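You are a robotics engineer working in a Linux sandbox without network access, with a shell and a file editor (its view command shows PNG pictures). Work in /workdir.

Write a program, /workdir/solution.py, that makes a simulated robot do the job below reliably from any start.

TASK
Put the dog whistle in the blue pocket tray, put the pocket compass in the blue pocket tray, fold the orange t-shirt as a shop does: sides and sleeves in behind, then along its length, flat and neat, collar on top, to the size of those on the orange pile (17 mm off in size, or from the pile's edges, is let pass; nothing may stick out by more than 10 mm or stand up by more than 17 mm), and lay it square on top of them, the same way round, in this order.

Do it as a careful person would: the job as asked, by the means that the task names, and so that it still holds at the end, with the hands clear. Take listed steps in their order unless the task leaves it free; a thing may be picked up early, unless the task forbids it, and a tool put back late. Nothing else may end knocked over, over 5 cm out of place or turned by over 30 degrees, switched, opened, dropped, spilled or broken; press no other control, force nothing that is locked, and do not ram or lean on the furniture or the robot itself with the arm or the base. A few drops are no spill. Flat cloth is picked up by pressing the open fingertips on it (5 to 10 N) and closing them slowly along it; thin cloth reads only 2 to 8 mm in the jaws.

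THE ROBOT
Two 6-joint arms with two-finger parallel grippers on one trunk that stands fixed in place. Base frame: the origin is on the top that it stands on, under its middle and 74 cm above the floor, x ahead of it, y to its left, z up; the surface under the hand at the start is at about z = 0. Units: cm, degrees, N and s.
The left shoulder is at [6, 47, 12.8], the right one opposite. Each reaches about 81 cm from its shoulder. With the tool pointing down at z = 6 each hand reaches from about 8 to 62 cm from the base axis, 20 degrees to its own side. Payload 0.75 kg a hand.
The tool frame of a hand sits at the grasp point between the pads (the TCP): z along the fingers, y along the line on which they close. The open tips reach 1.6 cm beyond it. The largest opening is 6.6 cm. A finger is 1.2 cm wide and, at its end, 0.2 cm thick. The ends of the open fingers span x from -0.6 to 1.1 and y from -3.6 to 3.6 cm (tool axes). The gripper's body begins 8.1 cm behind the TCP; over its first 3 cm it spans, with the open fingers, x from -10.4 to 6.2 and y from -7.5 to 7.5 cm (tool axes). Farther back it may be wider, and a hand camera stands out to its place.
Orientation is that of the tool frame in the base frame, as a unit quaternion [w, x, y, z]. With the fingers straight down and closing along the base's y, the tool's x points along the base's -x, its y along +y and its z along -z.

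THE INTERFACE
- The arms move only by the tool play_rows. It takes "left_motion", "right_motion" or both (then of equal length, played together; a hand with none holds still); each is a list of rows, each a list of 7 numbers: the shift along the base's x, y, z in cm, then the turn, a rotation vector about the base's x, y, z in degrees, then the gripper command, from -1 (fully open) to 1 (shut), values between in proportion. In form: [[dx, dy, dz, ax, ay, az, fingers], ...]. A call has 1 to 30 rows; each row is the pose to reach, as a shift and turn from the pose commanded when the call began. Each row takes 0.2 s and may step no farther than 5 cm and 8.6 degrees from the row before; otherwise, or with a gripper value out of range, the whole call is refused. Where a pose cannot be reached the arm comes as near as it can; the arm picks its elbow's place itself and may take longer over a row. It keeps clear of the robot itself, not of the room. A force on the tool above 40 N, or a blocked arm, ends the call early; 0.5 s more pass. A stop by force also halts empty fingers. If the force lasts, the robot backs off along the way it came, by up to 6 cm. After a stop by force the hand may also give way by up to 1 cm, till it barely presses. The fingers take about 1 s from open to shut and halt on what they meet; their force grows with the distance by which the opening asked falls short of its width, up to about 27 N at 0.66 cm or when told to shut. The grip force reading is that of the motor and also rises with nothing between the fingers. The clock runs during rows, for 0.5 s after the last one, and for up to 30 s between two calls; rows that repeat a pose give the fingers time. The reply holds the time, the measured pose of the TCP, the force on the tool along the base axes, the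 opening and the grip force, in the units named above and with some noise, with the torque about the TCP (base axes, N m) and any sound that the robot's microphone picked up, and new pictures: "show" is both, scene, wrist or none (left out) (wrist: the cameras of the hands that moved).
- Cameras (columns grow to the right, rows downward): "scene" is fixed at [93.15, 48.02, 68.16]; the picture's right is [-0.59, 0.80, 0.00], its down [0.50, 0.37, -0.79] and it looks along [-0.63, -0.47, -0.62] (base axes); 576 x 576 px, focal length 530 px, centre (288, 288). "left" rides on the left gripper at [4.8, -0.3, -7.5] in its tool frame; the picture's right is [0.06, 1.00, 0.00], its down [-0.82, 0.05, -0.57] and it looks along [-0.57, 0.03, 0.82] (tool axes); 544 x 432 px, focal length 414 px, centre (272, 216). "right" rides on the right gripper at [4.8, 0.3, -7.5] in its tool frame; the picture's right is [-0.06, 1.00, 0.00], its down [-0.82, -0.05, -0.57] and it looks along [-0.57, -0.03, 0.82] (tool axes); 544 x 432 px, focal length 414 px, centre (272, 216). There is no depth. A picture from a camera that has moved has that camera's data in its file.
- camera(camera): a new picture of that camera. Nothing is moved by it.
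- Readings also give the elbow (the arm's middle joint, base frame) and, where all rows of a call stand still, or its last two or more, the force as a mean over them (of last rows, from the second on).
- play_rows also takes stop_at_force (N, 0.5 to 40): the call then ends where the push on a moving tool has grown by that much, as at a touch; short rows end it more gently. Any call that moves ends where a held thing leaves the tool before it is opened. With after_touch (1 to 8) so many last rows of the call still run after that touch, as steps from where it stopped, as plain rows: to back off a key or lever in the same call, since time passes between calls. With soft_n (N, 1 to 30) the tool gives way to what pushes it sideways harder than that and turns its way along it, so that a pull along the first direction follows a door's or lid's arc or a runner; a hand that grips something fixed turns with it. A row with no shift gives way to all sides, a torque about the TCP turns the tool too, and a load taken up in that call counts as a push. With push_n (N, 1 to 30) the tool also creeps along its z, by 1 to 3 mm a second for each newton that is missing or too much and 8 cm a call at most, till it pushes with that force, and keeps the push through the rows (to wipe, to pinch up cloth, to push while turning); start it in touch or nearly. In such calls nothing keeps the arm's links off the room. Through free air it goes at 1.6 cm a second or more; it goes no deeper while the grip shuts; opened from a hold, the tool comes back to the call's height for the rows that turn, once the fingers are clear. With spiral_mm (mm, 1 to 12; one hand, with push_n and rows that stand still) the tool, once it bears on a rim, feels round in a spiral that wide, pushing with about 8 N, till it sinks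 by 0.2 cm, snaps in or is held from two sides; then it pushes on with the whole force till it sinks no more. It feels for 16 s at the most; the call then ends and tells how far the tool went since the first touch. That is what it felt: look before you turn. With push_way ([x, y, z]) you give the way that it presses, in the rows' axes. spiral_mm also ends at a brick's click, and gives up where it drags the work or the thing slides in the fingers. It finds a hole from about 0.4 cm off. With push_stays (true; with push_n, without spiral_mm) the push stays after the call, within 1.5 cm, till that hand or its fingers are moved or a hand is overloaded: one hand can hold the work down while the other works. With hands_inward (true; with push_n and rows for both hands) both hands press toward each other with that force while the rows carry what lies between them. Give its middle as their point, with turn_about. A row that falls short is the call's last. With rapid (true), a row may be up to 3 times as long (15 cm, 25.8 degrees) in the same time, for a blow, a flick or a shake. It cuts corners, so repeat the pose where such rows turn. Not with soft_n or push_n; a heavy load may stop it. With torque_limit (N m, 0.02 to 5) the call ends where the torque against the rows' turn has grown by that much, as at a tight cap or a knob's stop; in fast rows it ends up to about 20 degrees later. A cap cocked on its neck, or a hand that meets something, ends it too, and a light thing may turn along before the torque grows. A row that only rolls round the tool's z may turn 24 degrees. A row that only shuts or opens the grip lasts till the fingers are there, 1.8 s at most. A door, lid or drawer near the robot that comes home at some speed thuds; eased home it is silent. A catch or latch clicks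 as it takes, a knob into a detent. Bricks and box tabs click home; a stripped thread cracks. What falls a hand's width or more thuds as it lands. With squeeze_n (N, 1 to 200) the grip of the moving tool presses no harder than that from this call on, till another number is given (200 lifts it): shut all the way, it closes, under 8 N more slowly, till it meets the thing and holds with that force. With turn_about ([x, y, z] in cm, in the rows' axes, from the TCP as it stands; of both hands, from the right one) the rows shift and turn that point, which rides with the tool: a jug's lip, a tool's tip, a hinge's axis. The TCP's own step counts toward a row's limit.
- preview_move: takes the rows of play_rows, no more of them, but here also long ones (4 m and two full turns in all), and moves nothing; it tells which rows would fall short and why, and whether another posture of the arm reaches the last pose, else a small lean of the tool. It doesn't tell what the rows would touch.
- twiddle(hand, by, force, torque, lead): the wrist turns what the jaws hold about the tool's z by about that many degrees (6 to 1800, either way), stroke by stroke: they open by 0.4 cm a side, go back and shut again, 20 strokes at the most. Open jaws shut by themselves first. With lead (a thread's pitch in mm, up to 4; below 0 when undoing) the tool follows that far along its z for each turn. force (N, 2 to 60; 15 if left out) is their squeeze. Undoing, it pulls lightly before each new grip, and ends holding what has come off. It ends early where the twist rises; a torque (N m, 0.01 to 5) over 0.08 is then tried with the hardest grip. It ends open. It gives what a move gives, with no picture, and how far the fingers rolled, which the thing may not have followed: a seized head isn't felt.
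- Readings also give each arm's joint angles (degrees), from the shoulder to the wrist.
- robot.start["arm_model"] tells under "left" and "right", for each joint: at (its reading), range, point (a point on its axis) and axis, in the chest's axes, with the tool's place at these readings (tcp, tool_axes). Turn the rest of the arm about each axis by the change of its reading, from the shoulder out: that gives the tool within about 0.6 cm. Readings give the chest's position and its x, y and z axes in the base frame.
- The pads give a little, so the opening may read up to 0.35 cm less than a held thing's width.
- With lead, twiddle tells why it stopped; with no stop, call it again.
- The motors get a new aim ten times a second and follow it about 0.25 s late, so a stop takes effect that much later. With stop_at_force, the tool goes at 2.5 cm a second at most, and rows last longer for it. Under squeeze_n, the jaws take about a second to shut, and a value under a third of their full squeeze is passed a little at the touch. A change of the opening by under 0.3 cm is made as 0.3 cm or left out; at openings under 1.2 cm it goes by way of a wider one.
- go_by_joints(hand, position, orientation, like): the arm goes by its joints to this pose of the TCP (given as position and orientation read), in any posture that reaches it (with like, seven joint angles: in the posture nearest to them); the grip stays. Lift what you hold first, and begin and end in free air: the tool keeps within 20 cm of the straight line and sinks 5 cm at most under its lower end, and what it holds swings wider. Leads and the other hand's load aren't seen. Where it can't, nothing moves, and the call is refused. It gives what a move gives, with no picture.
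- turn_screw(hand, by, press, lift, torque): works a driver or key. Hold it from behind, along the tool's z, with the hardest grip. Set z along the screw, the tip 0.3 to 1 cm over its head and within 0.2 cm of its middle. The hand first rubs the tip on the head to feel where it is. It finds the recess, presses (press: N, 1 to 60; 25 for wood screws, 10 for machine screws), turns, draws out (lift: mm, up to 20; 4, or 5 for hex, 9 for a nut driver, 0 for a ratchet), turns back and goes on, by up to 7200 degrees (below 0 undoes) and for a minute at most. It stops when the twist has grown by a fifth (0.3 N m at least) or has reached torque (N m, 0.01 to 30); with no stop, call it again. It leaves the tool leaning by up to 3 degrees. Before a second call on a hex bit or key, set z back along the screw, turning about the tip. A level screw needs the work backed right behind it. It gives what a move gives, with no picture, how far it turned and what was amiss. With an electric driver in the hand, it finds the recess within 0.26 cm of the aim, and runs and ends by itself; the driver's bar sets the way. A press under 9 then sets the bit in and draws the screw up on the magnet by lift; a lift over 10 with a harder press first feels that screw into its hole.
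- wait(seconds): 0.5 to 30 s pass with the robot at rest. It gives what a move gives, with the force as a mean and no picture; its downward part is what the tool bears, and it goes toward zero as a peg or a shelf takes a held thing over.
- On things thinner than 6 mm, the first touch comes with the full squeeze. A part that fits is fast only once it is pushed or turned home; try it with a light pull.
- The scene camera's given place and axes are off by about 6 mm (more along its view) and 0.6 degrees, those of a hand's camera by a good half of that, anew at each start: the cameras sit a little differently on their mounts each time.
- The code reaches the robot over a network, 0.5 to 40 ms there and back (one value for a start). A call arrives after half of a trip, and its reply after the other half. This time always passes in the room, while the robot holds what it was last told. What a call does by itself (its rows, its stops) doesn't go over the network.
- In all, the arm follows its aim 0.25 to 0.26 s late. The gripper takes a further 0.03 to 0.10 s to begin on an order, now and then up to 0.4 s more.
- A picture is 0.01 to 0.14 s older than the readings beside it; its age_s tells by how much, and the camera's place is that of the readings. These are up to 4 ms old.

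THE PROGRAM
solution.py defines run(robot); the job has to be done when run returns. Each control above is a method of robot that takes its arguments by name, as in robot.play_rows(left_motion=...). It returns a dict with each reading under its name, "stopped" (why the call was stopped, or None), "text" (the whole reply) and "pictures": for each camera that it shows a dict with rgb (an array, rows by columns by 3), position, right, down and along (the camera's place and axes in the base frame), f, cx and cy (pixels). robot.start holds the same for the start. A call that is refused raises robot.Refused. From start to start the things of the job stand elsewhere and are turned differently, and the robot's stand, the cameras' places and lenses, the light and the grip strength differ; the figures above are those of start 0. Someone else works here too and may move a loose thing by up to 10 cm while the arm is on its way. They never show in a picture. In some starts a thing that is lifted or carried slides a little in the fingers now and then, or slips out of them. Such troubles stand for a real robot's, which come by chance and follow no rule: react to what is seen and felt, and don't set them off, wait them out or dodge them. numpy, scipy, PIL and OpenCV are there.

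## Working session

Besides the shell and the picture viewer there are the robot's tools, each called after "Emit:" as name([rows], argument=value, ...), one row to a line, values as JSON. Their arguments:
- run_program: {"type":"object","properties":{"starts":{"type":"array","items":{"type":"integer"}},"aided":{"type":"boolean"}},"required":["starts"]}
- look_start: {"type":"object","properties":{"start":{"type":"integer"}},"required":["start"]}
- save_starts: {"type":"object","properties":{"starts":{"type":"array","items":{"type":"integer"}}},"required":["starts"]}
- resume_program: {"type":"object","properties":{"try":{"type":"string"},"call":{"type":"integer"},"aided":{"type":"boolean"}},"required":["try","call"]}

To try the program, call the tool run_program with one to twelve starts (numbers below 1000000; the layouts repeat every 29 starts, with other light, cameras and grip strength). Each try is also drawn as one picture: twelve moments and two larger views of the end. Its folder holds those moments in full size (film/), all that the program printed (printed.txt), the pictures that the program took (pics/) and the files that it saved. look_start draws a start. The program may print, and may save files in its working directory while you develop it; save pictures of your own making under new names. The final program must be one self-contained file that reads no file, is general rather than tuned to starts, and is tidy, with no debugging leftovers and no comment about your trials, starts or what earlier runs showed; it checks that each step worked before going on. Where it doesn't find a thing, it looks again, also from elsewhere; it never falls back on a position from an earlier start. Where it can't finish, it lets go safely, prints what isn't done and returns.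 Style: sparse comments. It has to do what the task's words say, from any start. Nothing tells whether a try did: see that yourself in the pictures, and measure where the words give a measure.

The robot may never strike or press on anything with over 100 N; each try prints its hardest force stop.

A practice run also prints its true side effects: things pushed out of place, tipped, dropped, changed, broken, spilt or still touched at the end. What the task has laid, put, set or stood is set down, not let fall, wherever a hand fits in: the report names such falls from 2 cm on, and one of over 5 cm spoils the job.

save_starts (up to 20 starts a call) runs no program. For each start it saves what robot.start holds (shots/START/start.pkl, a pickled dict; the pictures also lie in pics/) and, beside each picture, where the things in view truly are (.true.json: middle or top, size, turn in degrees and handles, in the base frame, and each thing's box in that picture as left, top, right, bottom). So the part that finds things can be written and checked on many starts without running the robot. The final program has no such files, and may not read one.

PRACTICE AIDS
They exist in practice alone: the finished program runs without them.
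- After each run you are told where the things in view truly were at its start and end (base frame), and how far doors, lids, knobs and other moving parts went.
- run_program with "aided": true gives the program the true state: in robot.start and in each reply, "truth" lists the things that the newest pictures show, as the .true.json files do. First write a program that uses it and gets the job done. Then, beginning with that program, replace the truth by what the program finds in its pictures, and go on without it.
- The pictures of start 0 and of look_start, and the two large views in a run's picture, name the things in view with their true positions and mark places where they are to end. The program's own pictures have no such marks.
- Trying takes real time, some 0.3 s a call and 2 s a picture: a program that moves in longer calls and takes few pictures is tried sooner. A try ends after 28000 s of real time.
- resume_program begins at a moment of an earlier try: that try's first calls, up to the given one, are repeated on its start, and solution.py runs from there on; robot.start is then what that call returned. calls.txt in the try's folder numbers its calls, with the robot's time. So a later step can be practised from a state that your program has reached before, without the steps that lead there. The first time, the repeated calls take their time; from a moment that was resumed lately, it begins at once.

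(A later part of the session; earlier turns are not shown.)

```bash
cd /workdir; cat dev/pile.py dev/job.py dev/exp.py dev/dev.py
```

```text
FOLDED_HALF = np.array([(0, -10), (3, -10.3), (5.3, -11.3), (8.9, -9.2), (8.6, 9.3), (7.3, 10.6)])
FOLDED = resampled(np.vstack([FOLDED_HALF, FOLDED_HALF[:0:-1] * (-1, 1)]))[:2]
LET_PASS = 1.7
NOWHERE = Box(vec(-99, 0), vec(1, 0), vec(0, 0))


def fitted_pile(shots, guess, z=3.4):
    sheet = Sheet(shots, NOWHERE, 99, z)
    if not len(sheet.points):
        return None
    lie = max((Lie(guess.centre + shift, heading(guess.axis)).refined(sheet, FOLDED) for shift in product((-3, 0, 3), repeat=2)),
              key=lambda lie: matched(lie, sheet, FOLDED))
    return Box(lie.top, along(lie.turn), PILE) if matched(lie, sheet, FOLDED) > 0.6 else None


def pile_in(shots, near):
    """The pile nearest to a place, pointing from the collars past the print to the fold."""
    cells = min(pieces(orange_cells(shots, 3.4), 4000), key=lambda c: norm(middle(c) - near), default=None)
    if cells is None:
        return None
    box = box_round(GRID[cells])
    ink = (shots[-1].cam.plan(shots[-1].printed(), PILE_TOP) > 0.5) & (box.outside(GRID) < -3)
    if cells.sum() * CELL ** 2 < 0.8 * box.size.prod() or ink.sum() * CELL ** 2 < 6:
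        return None
    return fitted_pile(shots, box.toward(middle(ink) - box.centre))


def find_pile(arms, shots):
    found = pieces(orange_cells([s for s in shots if s.cam.p[2] > 35], 3.4), 1500)
    found.sort(key=lambda cells: -cells.sum() / box_round(GRID[cells]).size.prod())
    for spot in (*map(middle, found[:2]), vec(28, -30), vec(28, -48), vec(12, -28), vec(44, -30)):
        if pile := pile_in([survey(arms, "right", spot, 50)], spot):
            return pile
    raise Unfinished("the pile of folded shirts is not to be seen")


def see_pile(arms, guess):
    """The pile's place, from a look straight down on it."""
    shots = []
    for distance in (44, 54, 64):
        shots.append(survey(arms, "right", guess.centre, distance))
        if pile := fitted_pile(shots, guess) or pile_in(shots[-1:], guess.centre):
            return pile
    return find_pile(arms, shots)


def between(a, b, t):
    return Box(a.centre + t * (b.centre - a.centre), rotated(a.axis, t * wrap(heading(b.axis) - heading(a.axis))), a.size)


def clearance(box, others):
    posts = [box.outside(p) - r for p, r in ((vec(0, 0), 5), (SHOULDER["right"][:2], 10))]
    return min(*posts, *(min(o.outside(box.ring()).min(), box.outside(o.ring()).min()) for o in others))


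def route(start, goal, others):
    """Places for the pile to pass on its way, so that it keeps clear of the other things."""
    def stops(changes):
        direct = [between(start, goal, t) for t in (0.25, 0.6)]
        return [start, *(Box(b.centre + c[:2], rotated(b.axis, 3 * c[2]), b.size) for b, c in zip(direct, changes.reshape(2, 3))), goal]

    def cost(changes):
        boxes = stops(changes)
        passed = [between(a, b, t) for a, b in zip(boxes, boxes[1:]) for t in (0.2, 0.4, 0.6, 0.8, 1)]
        return 0.02 * changes @ changes + sum(max(0, 2 - clearance(box, others)) ** 2 for box in passed)

    return stops(optimize.minimize(cost, np.zeros(6), method="Powell", options={"xtol": 0.1, "ftol": 0.02}).x)


def slide_pile(arms, pile, goal, others, top=PILE_TOP):
    """Presses the open fingertips on the pile and steers it over the table."""
    stops = route(pile, goal, others)
    yaws = heading(pile.axis) + np.unwrap([heading(b.axis) - heading(pile.axis) for b in stops], period=360)

    def poses_for(roll, lean):
        return [posed(at(box.centre, top), yaw + roll, lean * along(yaw + roll), OPEN) for box, yaw in zip(stops, yaws)]

    def cost(choice):
        return abs(choice[0]) / 30 + abs(choice[1]) + 5 * max(0, *(strain("right", q) for q in poses_for(*choice)))

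    legs = [{"right": q} for q in poses_for(*min(product((0, 90, -90), range(-24, 49, 4)), key=cost))]
    come_down(arms, legs[0])
    arms.move({"right": legs[0]["right"].up(0.1)}, {**legs[0], "rows": 4}, *({**leg, "pace": 1.8} for leg in legs[1:]), legs[-1],
              push_n=5, push_way=[0, 0, -1])
    arms.go(raised(arms, ["right"], 18))


def bring_pile(arms, pile, goal, others):
    """Slides the pile till it stands at the goal; gives its place."""
    for _ in range(3):
        if norm(pile.centre - goal.centre) < 1.5 and abs(wrap(heading(pile.axis) - heading(goal.axis))) < 6:
            break
        slide_pile(arms, pile, goal, others)
        pile = see_pile(arms, goal)
    return pile


def lay_on_pile(arms, sheet, packet, pile):
    """Lifts the packet by its fold and lays it on the pile with its other face up."""
    grips = end_grips(sheet, packet, 2.2)
    held = {h: packet.local(g.held()) for h, g in grips.items()}
    ahead, aside = np.mean(list(held.values()), 0)
    span, hang = abs(held["left"][1] - held["right"][1]) + 1.0, packet.size[0] / 2 + ahead + 0.5
    start = at(packet.point(ahead, aside), 0.3)
    rise = [start + at(-0.9 * (1 - np.cos(a)) * hang * packet.axis, np.sin(a) * hang) for a in np.radians((20, 45, 75))]
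    lay = sweep(at(pile.point(8.3, 0), PILE_TOP + 1.6), pile.axis, hang + 1.5, hang + 2)
    turn = wrap(heading(pile.axis) - heading(-packet.axis))
    middles = [*rise, at(0.5 * (rise[-1] + lay[0]), lay[0][2] + 1), *lay]
    acrosses = [rotated(left_of(-packet.axis), turn * min(1, i / 4)) for i in range(len(middles))]
    turn_over(arms, grips, -packet.axis, abreast(middles, acrosses, span), turn, 5, 45, 3.0, 2.5)


def top_view(arms, pile):
    """The cloth on and round the pile, and whether the print shows on top."""
    arms.go(raised(arms, HANDS, 18), parked("left"), strict=False)
    shot = survey(arms, "right", pile.point(4, 0), 56)
    cells = [c for c in pieces(orange_cells([shot], PILE_TOP + 1), 200) if pile.outside(GRID[c]).min() < 8]
    ink = (shot.cam.plan(shot.printed(), PILE_TOP + 2) > 0.5) & (pile.outside(GRID) < -3)
    return GRID[sum(cells, np.zeros(GRID.shape[:2], bool))], ink.sum() * CELL ** 2 > 6


def misfit(arms, pile):
    """By how much the cloth is larger than the pile or reaches beyond it; without limit if the print doesn't show."""
    points, printed = top_view(arms, pile)
    return max(pile.outside(points).max(), *(np.ptp(pile.local(points), axis=0) - PILE)) if printed and len(points) else np.inf


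def pat_down(arms, pile):
    """Presses the open fingertips on the shirt along its sides and its fold."""
    legs, yaws = [], [arms.aim["right"].yaw + wrap(heading(pile.axis) + turn - arms.aim["right"].yaw, 180) for turn in (90, 0)]
    for spot in ((-2, 6.5), (5.5, 6.5), (1, 1.5), (5.5, -6.5), (-2, -6.5)):
        poses = [posed(at(pile.point(*spot), PILE_TOP + 1), yaw, lean * along(yaw), OPEN) for yaw in yaws for lean in sorted(range(-30, 49, 6), key=abs)]
        if pose := next((q for q in poses if max(strain("right", q), strain("right", q.up(5))) <= 0), None):
            legs += [{"right": q, "rows": rows} for q, rows in ((pose.up(4.5), 2), (pose.up(4.5), 1), (pose, 2), (pose, 2), (pose.up(4.5), 1), (pose.up(4.5), 1))]
    if legs:
        arms.go(raised(arms, ["right"], 18), {"right": above("right", legs[0]["right"], 5)}, {"right": legs[0]["right"], "pace": 3})
        arms.settle(["right"], 0.4)
        arms.move(*legs[1:], strict=False)


def take_off(arms, site):
    """Moves the shirt from on or beside the pile to the left of the table."""
    for _ in range(3):
        sheet = Sheet([survey(arms, "left", site.pile.point(8, 6), 64)], site.pile, site.front)
        grips = loose_ends(arms, sheet) if sheet.area > 50 else []
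        try:
            take(arms, {"left": (*grips, Grip(site.pile.point(9, 3), -site.pile.axis, 4.0, z=PILE_TOP))[0]})
            arms.move(raised(arms, ["left"], 48))
            check_hold(arms, ["left"])
            return give_up_hold(arms, (32, 36))
        except Mishap:
            give_up_hold(arms, (32, 36))


def turned_toward(box, way, most):
    return replace(box, axis=rotated(box.axis, np.clip(wrap(heading(way) - heading(box.axis)), -most, most)))


def fit_on_pile(arms, site, sheet, packet):
    """Lays the packet on the pile that stands before it; gives the misfit."""
    for _ in range(3):
        try:
            lay_on_pile(arms, sheet, packet, site.pile)
            return misfit(arms, site.pile)
        except Mishap:
            give_up_hold(arms, (32, 30))
        sheet = look_over(arms, site, packet.centre, 46, 1.5)
        if not (packet := as_packet(sheet, site)):
            break
    return np.inf


def take_home(arms, site, pile):
    """Slides the pile back with the shirt on it. It is hardly turned, as that would twist the shirt."""
    for _ in range(3):
        goal = turned_toward(replace(pile, centre=site.pile.centre), site.pile.axis, 8)
        goal = min((replace(goal, centre=goal.centre + shift) for shift in product((0, -1, 1, -2, 2), repeat=2)),
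                   key=lambda box: 0.3 * norm(box.centre - goal.centre) + max(0, 1.5 - clearance(box, [site.tray])))
        slide_pile(arms, pile, replace(goal, centre=goal.centre + unit(goal.centre - pile.centre)), [site.tray], PILE_TOP + 1.4)
        points = top_view(arms, goal)[0]
        pile = replace(goal, centre=points.mean(0)) if len(points) else see_pile(arms, goal)
        if norm(pile.centre - site.pile.centre) < 3.3:
            return pile
    raise Unfinished("the pile could not be put back in its place")


def stack_shirt(arms, site, sheet, packet):
    """Brings the pile up to the packet, lays that on top and slides the pile back. Gives the misfit, or None to begin anew."""
    arms.go(parked("left"))
    site = replace(site, pile=see_pile(arms, site.pile))
    goal = Box(packet.point(packet.size[0] / 2 + 14, 0), -packet.axis, PILE)
    goal = replace(goal, axis=turned_toward(site.pile, goal.axis, 19).axis)
    near = replace(site, pile=bring_pile(arms, site.pile, goal, [site.tray, packet]))
    del arms.obstacles["pile"]
    off = fit_on_pile(arms, near, sheet, packet)
    if off < (LET_PASS if arms.clock() < PATIENCE - 400 else 4):
        pat_down(arms, take_home(arms, site, near.pile))
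        return off
    take_off(arms, near)
    bring_pile(arms, see_pile(arms, near.pile), site.pile, [site.tray])
    arms.obstacles["pile"] = site.pile, PILE_TOP
    return None


def do_job(arms, todo):
    shots = first_look(arms)
    table, pile = Table(shots), find_pile(arms, shots)
    guesses = {kind: agreed(shots, kind, table) for kind in ("tray", "whistle", "compass")}
    guesses = {kind: None if cells is None else middle(cells) for kind, cells in guesses.items()}
    tray = see_tray(arms, guesses["tray"], table)[1]
    for kind, end in (("whistle", -1), ("compass", 1)):
        tray = stow(arms, kind, end, guesses[kind], tray, table, pile)
        todo.pop(0)
    site = Site(pile, tray, table.edge)
    arms.obstacles = {"pile": (pile, PILE_TOP), "tray": (tray, TRAY_TOP)}
    heap = Sheet([shot for shot in shots if shot.cam.p[2] > 35], pile, site.front)
    centre = middle(heap.cells) if heap.area > 50 else vec(32, 25)
    while (off := stack_shirt(arms, site, *fold_shirt(arms, site, look_over(arms, site, centre, 46)))) is None:
        centre = vec(32, 32)
    if off >= LET_PASS:
        raise Unfinished(f"the t-shirt lies on the pile, but {10 * off:.0f} mm off its edges")
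    todo.pop(0)


def run(robot):
    arms = Arms(robot)
    todo = ["putting the whistle in the tray", "putting the compass in the tray", "folding the t-shirt and laying it square on the pile"]
    try:
        do_job(arms, todo)
    except (Unfinished, Mishap) as trouble:
        print(f"Stopped: {trouble}.")
    try:
        give_up_hold(arms)
    except Mishap as trouble:
        print(f"The hands could not be parked: {trouble}.")
    if todo:
        print(f"Not done: {'; '.join(todo)}.")


PATIENCE = 1000


def stereo(A, name, centre):
    tag(name)
    A.go(raised(A, HANDS, 16), parked('left'))
    for dy in (-8, 8):
        A.go({'right': view_pose('right', centre + (0, dy), 53, A.aim['right'])}, strict=False); A.look('right')
    log('* stereo', name)
    true_shirt(A, None)


_misfit, _pat = misfit, pat_down


def misfit(A, pile):
    r = _misfit(A, pile)
    stereo(A, 'piled', pile.centre)
    return r


def pat_down(A, pile):
    true_shirt(A, None)
    _pat(A, pile)
    stereo(A, 'back', pile.centre)


import os, time, pickle, re, traceback
LOG = open("log.txt", "w") if os.path.exists("printed.txt") else None
START = int(re.findall(r"start(\d+)", os.getcwd())[-1]) if "start" in os.getcwd() else -1
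T0 = time.time()
np.set_printoptions(precision=1, suppress=True, legacy='1.25')
_move, _settle, _look = Arms.move, Arms.settle, Arms.look
NSHOT, TAG, ARMS = [0], [""], []


def log(*a):
    print(*a, file=LOG, flush=True)


def tag(t):
    TAG[0] = t


def state(A, hands, what):
    L = A.last
    log(f" t={L['clock']} r={time.time()-T0:.0f} {what} " + " | ".join(
        f"{h[0]} p={A.read(h).p} e={A.read(h).p - A.aim[h].p} tr={A.trim[h]} F={vec(*L[h + '_force']).round()} w={A.gap(h)}" for h in hands))
    if L["stopped"]: log("   STOP", L["stopped"][:200])
    for l in L["text"].split("\n"):
        if "out of reach" in l or "sound" in l: log("   ", l[:220])


def move(self, *legs, **options):
    try:
        _move(self, *legs, **options)
    finally:
        state(self, [h for h in HANDS if any(h in l for l in legs)], "push" if "push_n" in options else "move")


def settle(self, hands, *a, **k):
    t = self.last["clock"]
    _settle(self, hands, *a, **k)
    if self.last["clock"] != t: state(self, hands, "settle")


class Spy:
    def __init__(self, robot):
        self._r = robot

    def __getattr__(self, k):
        return getattr(self._r, k)

    def camera(self, camera):
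        self.reply = self._r.camera(camera=camera)
        return self.reply


def look(self, name):
    shot = _look(self, name)
    r = {**self.last, **self.robot.reply}
    self.truth = r.get("truth")
    pickle.dump(dict(cam=name, state={k: v for k, v in r.items() if k not in ("pictures", "arm_model", "truth")}, pic=r["pictures"][name],
                     truth=self.truth, tag=TAG[0], errors=self.cal.errors), open(f"shot{NSHOT[0]:03d}.pkl", "wb"))
    pickle.dump({k: getattr(self, k) for k in ("way", "trim", "sent")} | dict(errors=self.cal.errors, aim={h: vars(q) for h, q in self.aim.items()}), open(f"arms{NSHOT[0]:03d}.pkl", "wb"))
    log(f"   shot {NSHOT[0]} {name} {TAG[0]} t={r['clock']}")
    NSHOT[0] += 1
    return shot


Arms.move, Arms.settle, Arms.look = move, settle, look


def brief(v):
    if isinstance(v, Sheet): return f"Sheet(area {v.area:.0f} ink {len(v.ink)/16:.0f})"
    if isinstance(v, Box): return f"Box({v.centre} {heading(v.axis):.0f} {v.size})"
    if isinstance(v, Lie): return f"Lie({v.top} {v.turn:.0f})"
    if isinstance(v, Grip): return f"Grip({v.edge})"
    if isinstance(v, Site): return ""
    if isinstance(v, (tuple, list)): return "(" + " ".join(map(brief, v[:4])) + ")"
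    if isinstance(v, dict): return "{" + " ".join(map(brief, v.values())) + "}"
    if isinstance(v, np.ndarray): return str(v) if v.size < 5 else ""
    if isinstance(v, float): return f"{v:.1f}"
    return str(v) if isinstance(v, (str, int, bool, type(None))) else ""


COUNT = {}


def traced(name, label=None, after=None):
    f = globals()[name]

    def g(*a, **k):
        if label:
            COUNT[label] = COUNT.get(label, 0) + 1
            tag(f"{label}{COUNT[label]}")
        t = ARMS[0].last["clock"] if ARMS else 0
        try:
            r = f(*a, **k)
        except (Mishap, Unfinished) as e:
            log(f"* t={t} {name}", *filter(None, map(brief, a)), "FAILED", e)
            raise
        log(f"* t={t} {name}", *filter(None, map(brief, a)), "->", brief(r))
        if after: after(r, *a)
        return r
    globals()[name] = g


def true_shirt(A, cam="scene"):
    if cam: A.look(cam)
    for t in A.truth or []:
        if t["name"] == "orange t-shirt": log("   shirt", {k: t.get(k) for k in ("centre", "size", "yaw", "own_corners", "neck", "lies_open", "top_z")})
        if t["name"].startswith("folded"): log("   pile", t["centre"], t["yaw"])


def after_look(sheet, A, *a):
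    lie = best_lie(sheet)
    log("*    lie", brief(lie), "match %.2f" % matched(lie, sheet), "hem %.2f" % matched(lie, sheet, part(vec(0, 43), 20)), brief(box_round(GRID[sheet.cells])))
    if A.truth: true_shirt(A, None)


for name, label in dict(first_look="cal", find_pile="findpile", stow="stow", shake_out="shake", lay_by_cuffs="cuffs", lay_by_hem="hem", fetch="fetch",
                        fold_right="right", fold_left="left", fold_length="length", bring_pile="bring", lay_on_pile="lay", take_off="off").items():
    traced(name, label)
for name in "see_tray pick_up set_down bring_nearer in_tray as_spread as_half as_strip as_packet right_edge see_pile slide_pile misfit take_home pat_down give_up_hold".split():
    traced(name)
traced("look_over", None, after_look)
_run, _init = run, Arms.__init__


def init(self, robot):
    _init(self, robot)
    ARMS[:] = [self]


Arms.__init__ = init


def run(robot):
    try:
        _run(Spy(robot))
    except Exception:
        log(traceback.format_exc())
        print("EXC", traceback.format_exc().splitlines()[-1][:100])
```

```bash
cd /workdir; cat dev/things.py; ls /tmp/lies.pkl; cat /tmp/n3.py | head -50; cat tools/dry.py
```

```text
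PARKED = {"left": vec(24, 42, 32), "right": vec(24, -40, 32)}
CARRY = 3.9
TRAY_TOP = 2.8


def other(hand):
    return HANDS[hand == "left"]


def parked(*hands):
    return {h: facing(h, PARKED[h]) for h in hands}


def above(hand, pose, height):
    return eased(hand, pose.up(height))


def raised(arms, hands, z):
    return {h: above(h, arms.aim[h], max(0, z - arms.aim[h].p[2])) for h in hands}


def survey(arms, hand, target, distance=60):
    arms.go(raised(arms, [hand], 16), {hand: view_pose(hand, target, distance, arms.aim[hand])}, strict=False)
    return arms.look(hand)


def first_look(arms):
    """Pictures from many postures, for the calibration and for finding the things."""
    shots = [Shot(name, arms.robot.start) for name in arms.robot.start["pictures"]]
    rng = np.random.default_rng(0)
    stations = [((22, 17, 20), 70), ((42, 17, 22), -100), ((30, 16, 24), -10)]
    for attempt in range(3):
        for (x, y, z), roll in stations:
            spots = {h: vec(x, y * side, z) for h, side in zip(HANDS, (1, -1))}
            arms.go({h: facing(h, p, bearing(h, p) + roll * np.sign(p[1])) for h, p in spots.items()})
            shots += [arms.look(h) for h in HANDS]
        if attempt == 0:
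            arms.go({h: view_pose(h, vec(30, 30 * side), 58, arms.aim[h]) for h, side in zip(HANDS, (1, -1))})
            shots += [arms.look(name) for name in (*HANDS, "scene")]
            for h in HANDS:
                shots.append(survey(arms, h, vec(34, 0), 56))
                arms.go(parked(h))
        arms.calibrate(shots)
        if max(arms.cal.tip_doubt(h) for h in HANDS) < 0.35:
            break
        stations = [(rng.uniform((18, 15, 18), (42, 20, 30)), rng.uniform(-100, 100)) for _ in range(3)]
    return shots


def search(arms, kind, table):
    for spot in ((36, -8), (36, -34), (46, -20), (24, 10), (46, 12), (46, -46), (16, -12)):
        cells = agreed([survey(arms, "right", vec(*spot), 52)], kind, table)
        if cells is not None:
            return cells
    raise Unfinished(f"the {kind} is not to be seen")


def close_look(arms, kind, guess, table):
    """Looks at the thing from near by, and searches for it if it has gone."""
    for _ in range(3):
        if guess is None:
            guess = middle(search(arms, kind, table))
        for distance in (42, 52) if kind == "tray" else (27, 38):
            shot = survey(arms, "right", guess, distance)
            found = [c for c in sightings(shot, kind) if table.holds(middle(c))]
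            if found:
                return shot, min(found, key=lambda c: norm(middle(c) - guess))
        guess = None
    raise Unfinished(f"the {kind} is not to be seen from near by")


def square_lean(hand, p, yaw, gap):
    """The pose with the least lean that keeps both fingertips at one height."""
    poses = [Pose(p, yaw, lean * along(yaw), gap) for lean in sorted(range(-28, 49, 2), key=abs)]
    return min(poses, key=lambda q: max(0, strain(hand, q)))


def clutter(shot, cells):
    """The places of whatever else lies round a thing."""
    busy = shot.cam.plan((shot.dark() | shot.brass() | shot.blue() | shot.orange()) & ~shot.hidden(), 1.0) > 0.5
    return np.vstack([GRID[busy & ~grown(cells, 5)], vec(-99, 0)])


def grasp_for(hand, shot, cells):
    depth = blur(ndimage.distance_transform_edt(cells), 1)
    centre = GRID[depth > depth.max() - 0.5].mean(0)
    own, others = GRID[cells] - centre, clutter(shot, cells) - centre
    best = (np.inf, None)
    for roll in range(-90, 91, 10):
        yaw = bearing(hand, centre) + roll
        across = left_of(along(yaw))
        span = (own @ across)[np.abs(own @ along(yaw)) < 1.1]
        gap = min(OPEN, np.ptp(span) + 2.4)
        pose = square_lean(hand, at(centre, 1.9), yaw, gap)
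        crowd = ((np.abs(others @ along(yaw)) < 1.6) & (np.abs(others @ across) < gap / 2 + 1.2)).sum()
        cost = np.ptp(span) + 0.1 * crowd + max(0, strain(hand, pose)) + 0.03 * norm(pose.lean) + 0.003 * abs(roll)
        best = min(best, (cost, pose), key=lambda b: b[0])
    return best[1]


def check_thing(arms, hand):
    if arms.gap(hand) < 0.25:
        raise Mishap("the hand is empty")


def pick_up(arms, hand, pose):
    arms.go(raised(arms, [hand], 14), {hand: above(hand, pose, 7)}, {hand: pose.up(2.6), "pace": 3})
    arms.settle([hand], 0.25, (1, 1, 0))
    arms.move({hand: pose, "rows": 2})
    arms.settle([hand], 0.3)
    shut = pose.but(gap=0)
    arms.move({hand: shut}, {hand: shut.up(CARRY), "rows": 2})
    check_thing(arms, hand)


def set_down(arms, hand, pose, pile):
    """Carries the thing low over the table, round the pile, and lowers it to the pose."""
    start = arms.aim[hand]
    end = pose.to(pose.p, start.p[2])

    def cost(via):
        line = np.vstack([np.linspace(start.p, via.p, 12), np.linspace(via.p, end.p, 12)])[:, :2]
        return (norm(via.p - start.p) + norm(end.p - via.p) + 0.1 * norm(via.p - (start.p + end.p) / 2)
                + 2 * np.maximum(0, 6 - pile.outside(line)).sum() + 5 * max(0, strain(hand, via)))

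    via = min((eased(hand, end.to((start.p + end.p) / 2 + at(shift, 0))) for shift in product(range(-12, 13, 3), repeat=2)), key=cost)
    arms.move({hand: via})
    arms.settle([hand], 0.4, (0, 0, 1))
    check_thing(arms, hand)
    arms.move({hand: end})
    arms.settle([hand], 0.3, (1, 1, 0))
    check_thing(arms, hand)
    arms.move({hand: pose, "rows": 3})
    arms.settle([hand], 0.4)
    loose = pose.but(gap=min(OPEN, arms.gap(hand) + 1.2))
    arms.move({hand: loose, "rows": 2}, {hand: above(hand, loose, 9)})


def place_in_tray(grasp, cells, width, tray, end):
    """The pose that has the held thing, and room for the fingers, at one end of the tray."""
    best = (np.inf, None)
    for turn in range(-170, 171, 10):
        spin = turned((0, 0, turn))[:2, :2]
        lean = spin @ grasp.lean * min(1, 24 / (norm(grasp.lean) + 1e-6))
        fingers = np.outer((-1, 1), left_of(along(grasp.yaw))) * (width / 2 + 1.5)
        local = tray.local(np.vstack([GRID[cells] - grasp.p[:2], fingers]) @ spin.T + tray.centre)
        low, high = local.min(0), local.max(0)
        spot = tray.point(*(vec(end * tray.size[0] * 0.21, 0) - (low + high) / 2))
        pose = Pose(at(spot, grasp.p[2] + 0.5), grasp.yaw + turn, lean, 0)
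        cost = (high - low)[0] + 2 * max(0, (high - low)[1] - tray.size[1] + 2) + max(0, strain("right", pose))
        best = min(best, (cost + 0.02 * abs(wrap(pose.yaw - bearing("right", spot))), pose), key=lambda b: b[0])
    return best[1]


def bring_nearer(arms, shot, cells, pile):
    """The left hand moves a thing that the right one can't reach; gives its new place."""
    grasp, others = grasp_for("left", shot, cells), clutter(shot, cells)
    poses = [grasp.but(p=at(spot, grasp.p[2]), gap=0) for spot in product(range(24, 50, 3), range(-9, 13, 3))]
    pose = min(poses, key=lambda q: max(0, strain("left", q)) + max(0, norm(q.p - SHOULDER["right"]) - 60) + 0.1 * norm(q.p - grasp.p)
               + 3 * max(0, 7 - np.linalg.norm(others - q.p[:2], axis=1).min()))
    arms.go(parked("right"))
    pick_up(arms, "left", grasp)
    set_down(arms, "left", pose, pile)
    arms.go(parked("left"))
    return pose.p[:2]


def in_tray(shot, kind, tray):
    plain = np.abs(shot.tint).max(-1) < 0.25
    rim = plain & (shot.grey < -0.45) if kind == "whistle" else shot.brass()
    body = rim if kind == "whistle" else rim | (plain & (shot.grey > -0.1))
    beyond = tray.outside(GRID)
    inside = (shot.cam.plan(grown(body, -1), 1.5) > 0.5) & (beyond < 0)
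    joined = ndimage.binary_propagation(inside, mask=inside | (shot.cam.plan(rim, 2.5) > 0.5))
    return inside.sum() * CELL ** 2 > (1.2 if kind == "whistle" else 7) and (joined & (beyond > 0.6)).sum() * CELL ** 2 < 0.6


def see_tray(arms, guess, table):
    shot, cells = close_look(arms, "tray", guess, table)
    return shot, box_round(GRID[cells]).toward(vec(0.2, 1))


def open_hands(arms):
    """Lowers a thing that is still held, lets go and lifts both hands."""
    for h in HANDS:
        pose = arms.aim[h]
        if pose.gap == 0 and arms.gap(h) > 0.25 and pose.p[2] < 8:
            arms.move({h: pose.to(pose.p, 2.2), "rows": 3}, strict=False, stop_at_force=20)
        arms.move({h: arms.aim[h].but(gap=min(OPEN, max(pose.gap, arms.gap(h) + 1.2))), "rows": 2})
        arms.go(raised(arms, [h], 16))
    arms.go(parked("left"))


def stow(arms, kind, end, guess, tray, table, pile):
    """Puts a thing at one end of the tray; gives the tray as it was last seen."""
    for _ in range(7):
        try:
            shot, cells = close_look(arms, kind, guess, table)
            guess, grasp = middle(cells), grasp_for("right", shot, cells)
            if strain("right", grasp) > max(0, strain("left", grasp_for("left", shot, cells))):
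                guess = bring_nearer(arms, shot, cells, pile)
                continue
            pick_up(arms, "right", grasp)
            set_down(arms, "right", place_in_tray(grasp, cells, arms.gap("right"), tray, end), pile)
        except Mishap:
            guess = arms.aim["right"].p[:2] if arms.aim["right"].p[2] < 12 else guess
            open_hands(arms)
        shot, tray = see_tray(arms, tray.centre, table)
        if in_tray(shot, kind, tray):
            return tray
    raise Unfinished(f"the {kind} could not be put in the tray")
/tmp/lies.pkl
exec(open('/workdir/tools/lib.py').read())
np.set_printoptions(precision=1,suppress=True,linewidth=200,formatter={'float':lambda v:'%5.1f'%v})
seen=set()
for kind in('spread','half'):
  E=[]
  for k,kd,v,l,P in pickle.load(open('/tmp/lies.pkl','rb')):
    if kd!=kind or (k,round(P[4,0]),round(P[4,1])) in seen: continue
    seen.add((k,round(P[4,0]),round(P[4,1])))
    sh=Sheet.__new__(Sheet);vars(sh).update(v);lie=Lie(*l);row=[lie.local(P[4])[0]];ms=[]
    for near,r in ((vec(0,0),9),(vec(0,0),13),(vec(3,0),11)):
        pat=part(near,r)
        c=max((Lie(lie.place((u,0)),lie.turn).refined(sh,pat) for u in (-2,0,2)),key=lambda c:matched(c,sh,pat,.5));row.append(lie.local(P[4])[0]-lie.local(c.top)[0]);ms.append(matched(c,sh,pat,.5))
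    print(kind,k,vec(*row),'m',*['%.2f'%m for m in ms]);E.append(row) if k not in(13,23) else 0
  print(np.mean(E,0),np.std(E,0))
"""dry.py K LAYOUTS: reach check of the cloth steps on made-up outlines"""
exec(open('/workdir/tools/mock2.py').read())
import time,pickle,io,contextlib
G['log']=lambda *a:None;G['stereo']=lambda *a:None;G['true_shirt']=lambda *a:None
L=pickle.load(open('/workdir/tools/layouts.pkl','rb'))
def T(name,f):
    A=fresh();A.obstacles={'pile':(pile,4.2),'tray':(tray,2.8)};A.go(parked(*HANDS));buf=io.StringIO()
    try:
        with contextlib.redirect_stdout(buf): f(A)
        s=[int(l.split()[2]) for l in buf.getvalue().splitlines() if 'strain' in l]
        return f'{name}:strain{max(s)}' if s and max(s)>4 else ''
    except Exception as e: return name+' FAIL '+repr(e)
W=WIDTH/2
for K in map(int,sys.argv[2].split(',')):
    if K not in L or None in L[K]: continue
    pile,tray=(Box(**b) for b in L[K]);pile=replace(pile.toward(vec(1,0)),size=PILE)
    site=Site(pile,tray,{12:54,13:47,14:57,20:56,23:51}.get(K,61.5));lie=site.spread();bench=site.bench();out=[]
    ends=[]
    def cross(A):
        A.move({'left':facing('left',vec(34,45,3),gap=0),'right':facing('right',vec(34,2,3),gap=0)});lay_crosswise(A,site,45);ends.extend(tips_of(A.aim[h])[:2] for h in HANDS)
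    out.append(T('cross',cross))
    def repinch(A):
        l,r=ends;take(A,{'left':Grip(l,vec(.3,-.95)),'right':Grip(l+47*along(-46),along(160))},40)
    out.append(T('repinch',repinch))
    far=Lie(vec(6,12),0);sh=fake(far.place(FULL),0)
    out.append(T('hem',lambda A:lay_by_hem(A,lie,two_handed(A,flat_hem(sh)[1:]))))
    up=fake(lie.place(FULL));up.ink=np.tile(lie.place((0,15)),(300,1))
    def flip(A):
        n,step,*a=next_lay(A,site,up,[]);out.append('up:'+n);step(A,*a)
        l2=Lie(vec(bench.top[0],14),180);u2=fake(l2.place(FULL));u2.ink=np.tile(l2.place((0,15)),(300,1));n,step,*a=next_lay(A,site,u2,['hem']);out.append(n+str(a[1].edge if n=='shake' else ''))
    if K in(0,13): out.append(T('flip',flip))
    out.append(T('right',lambda A:fold_right(A,site,fake(lie.place(FULL)),lie)))
    half=np.vstack([HALF,[(-W,43),(-W,2),(-5.4,0),(-3,1)]])
    out.append(T('left',lambda A:fold_left(A,site,fake(bench.place(half)),bench)))
    sh=fake(bench.place(np.array([(5.4,0),(W,2),(W,44),(-W,44),(-W,2),(-5.4,0)])));strip=as_strip(sh,site)
    out.append(T('len',lambda A:fold_length(A,site,sh,strip)))
    sh=fake(bench.place(np.array([(5.4,0),(8.9,2),(8.9,21.5),(-8.9,21.5),(-8.9,2),(-5.4,0)])));packet=as_packet(sh,site)
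    g=Box(packet.point(packet.size[0]/2+14,0),-packet.axis,PILE);g=replace(g,axis=turned_toward(pile,g.axis,19).axis)
    stops=[pile,*route(pile,g,[tray,packet])];cl=min(clearance(between(a,b,t),[tray,packet]) for a,b in zip(stops,stops[1:]) for t in np.linspace(.1,1,12))
    out.append(T('slide',lambda A:slide_pile(A,pile,g,[tray,packet])))
    out.append(T('lay',lambda A:(A.obstacles.pop('pile'),lay_on_pile(A,sh,packet,g))))
    back=[]
    def home(A):
        G['top_view']=lambda A,b:(b.centre[None],True);back.append(take_home(A,site,g));t=A.clock();pat_down(A,back[0]);out.append('pat%.0fs'%(A.clock()-t))
    out.append(T('home',home))
    stops=[g,*route(g,back[0],[tray])];c2=min(clearance(between(a,b,t),[tray]) for a,b in zip(stops,stops[1:]) for t in np.linspace(.1,1,12))
    print(K,'ends',*ends,'clear %.1f %.1f'%(cl,c2),'shift',back[0].centre-pile.centre,*filter(None,out),flush=True)
```

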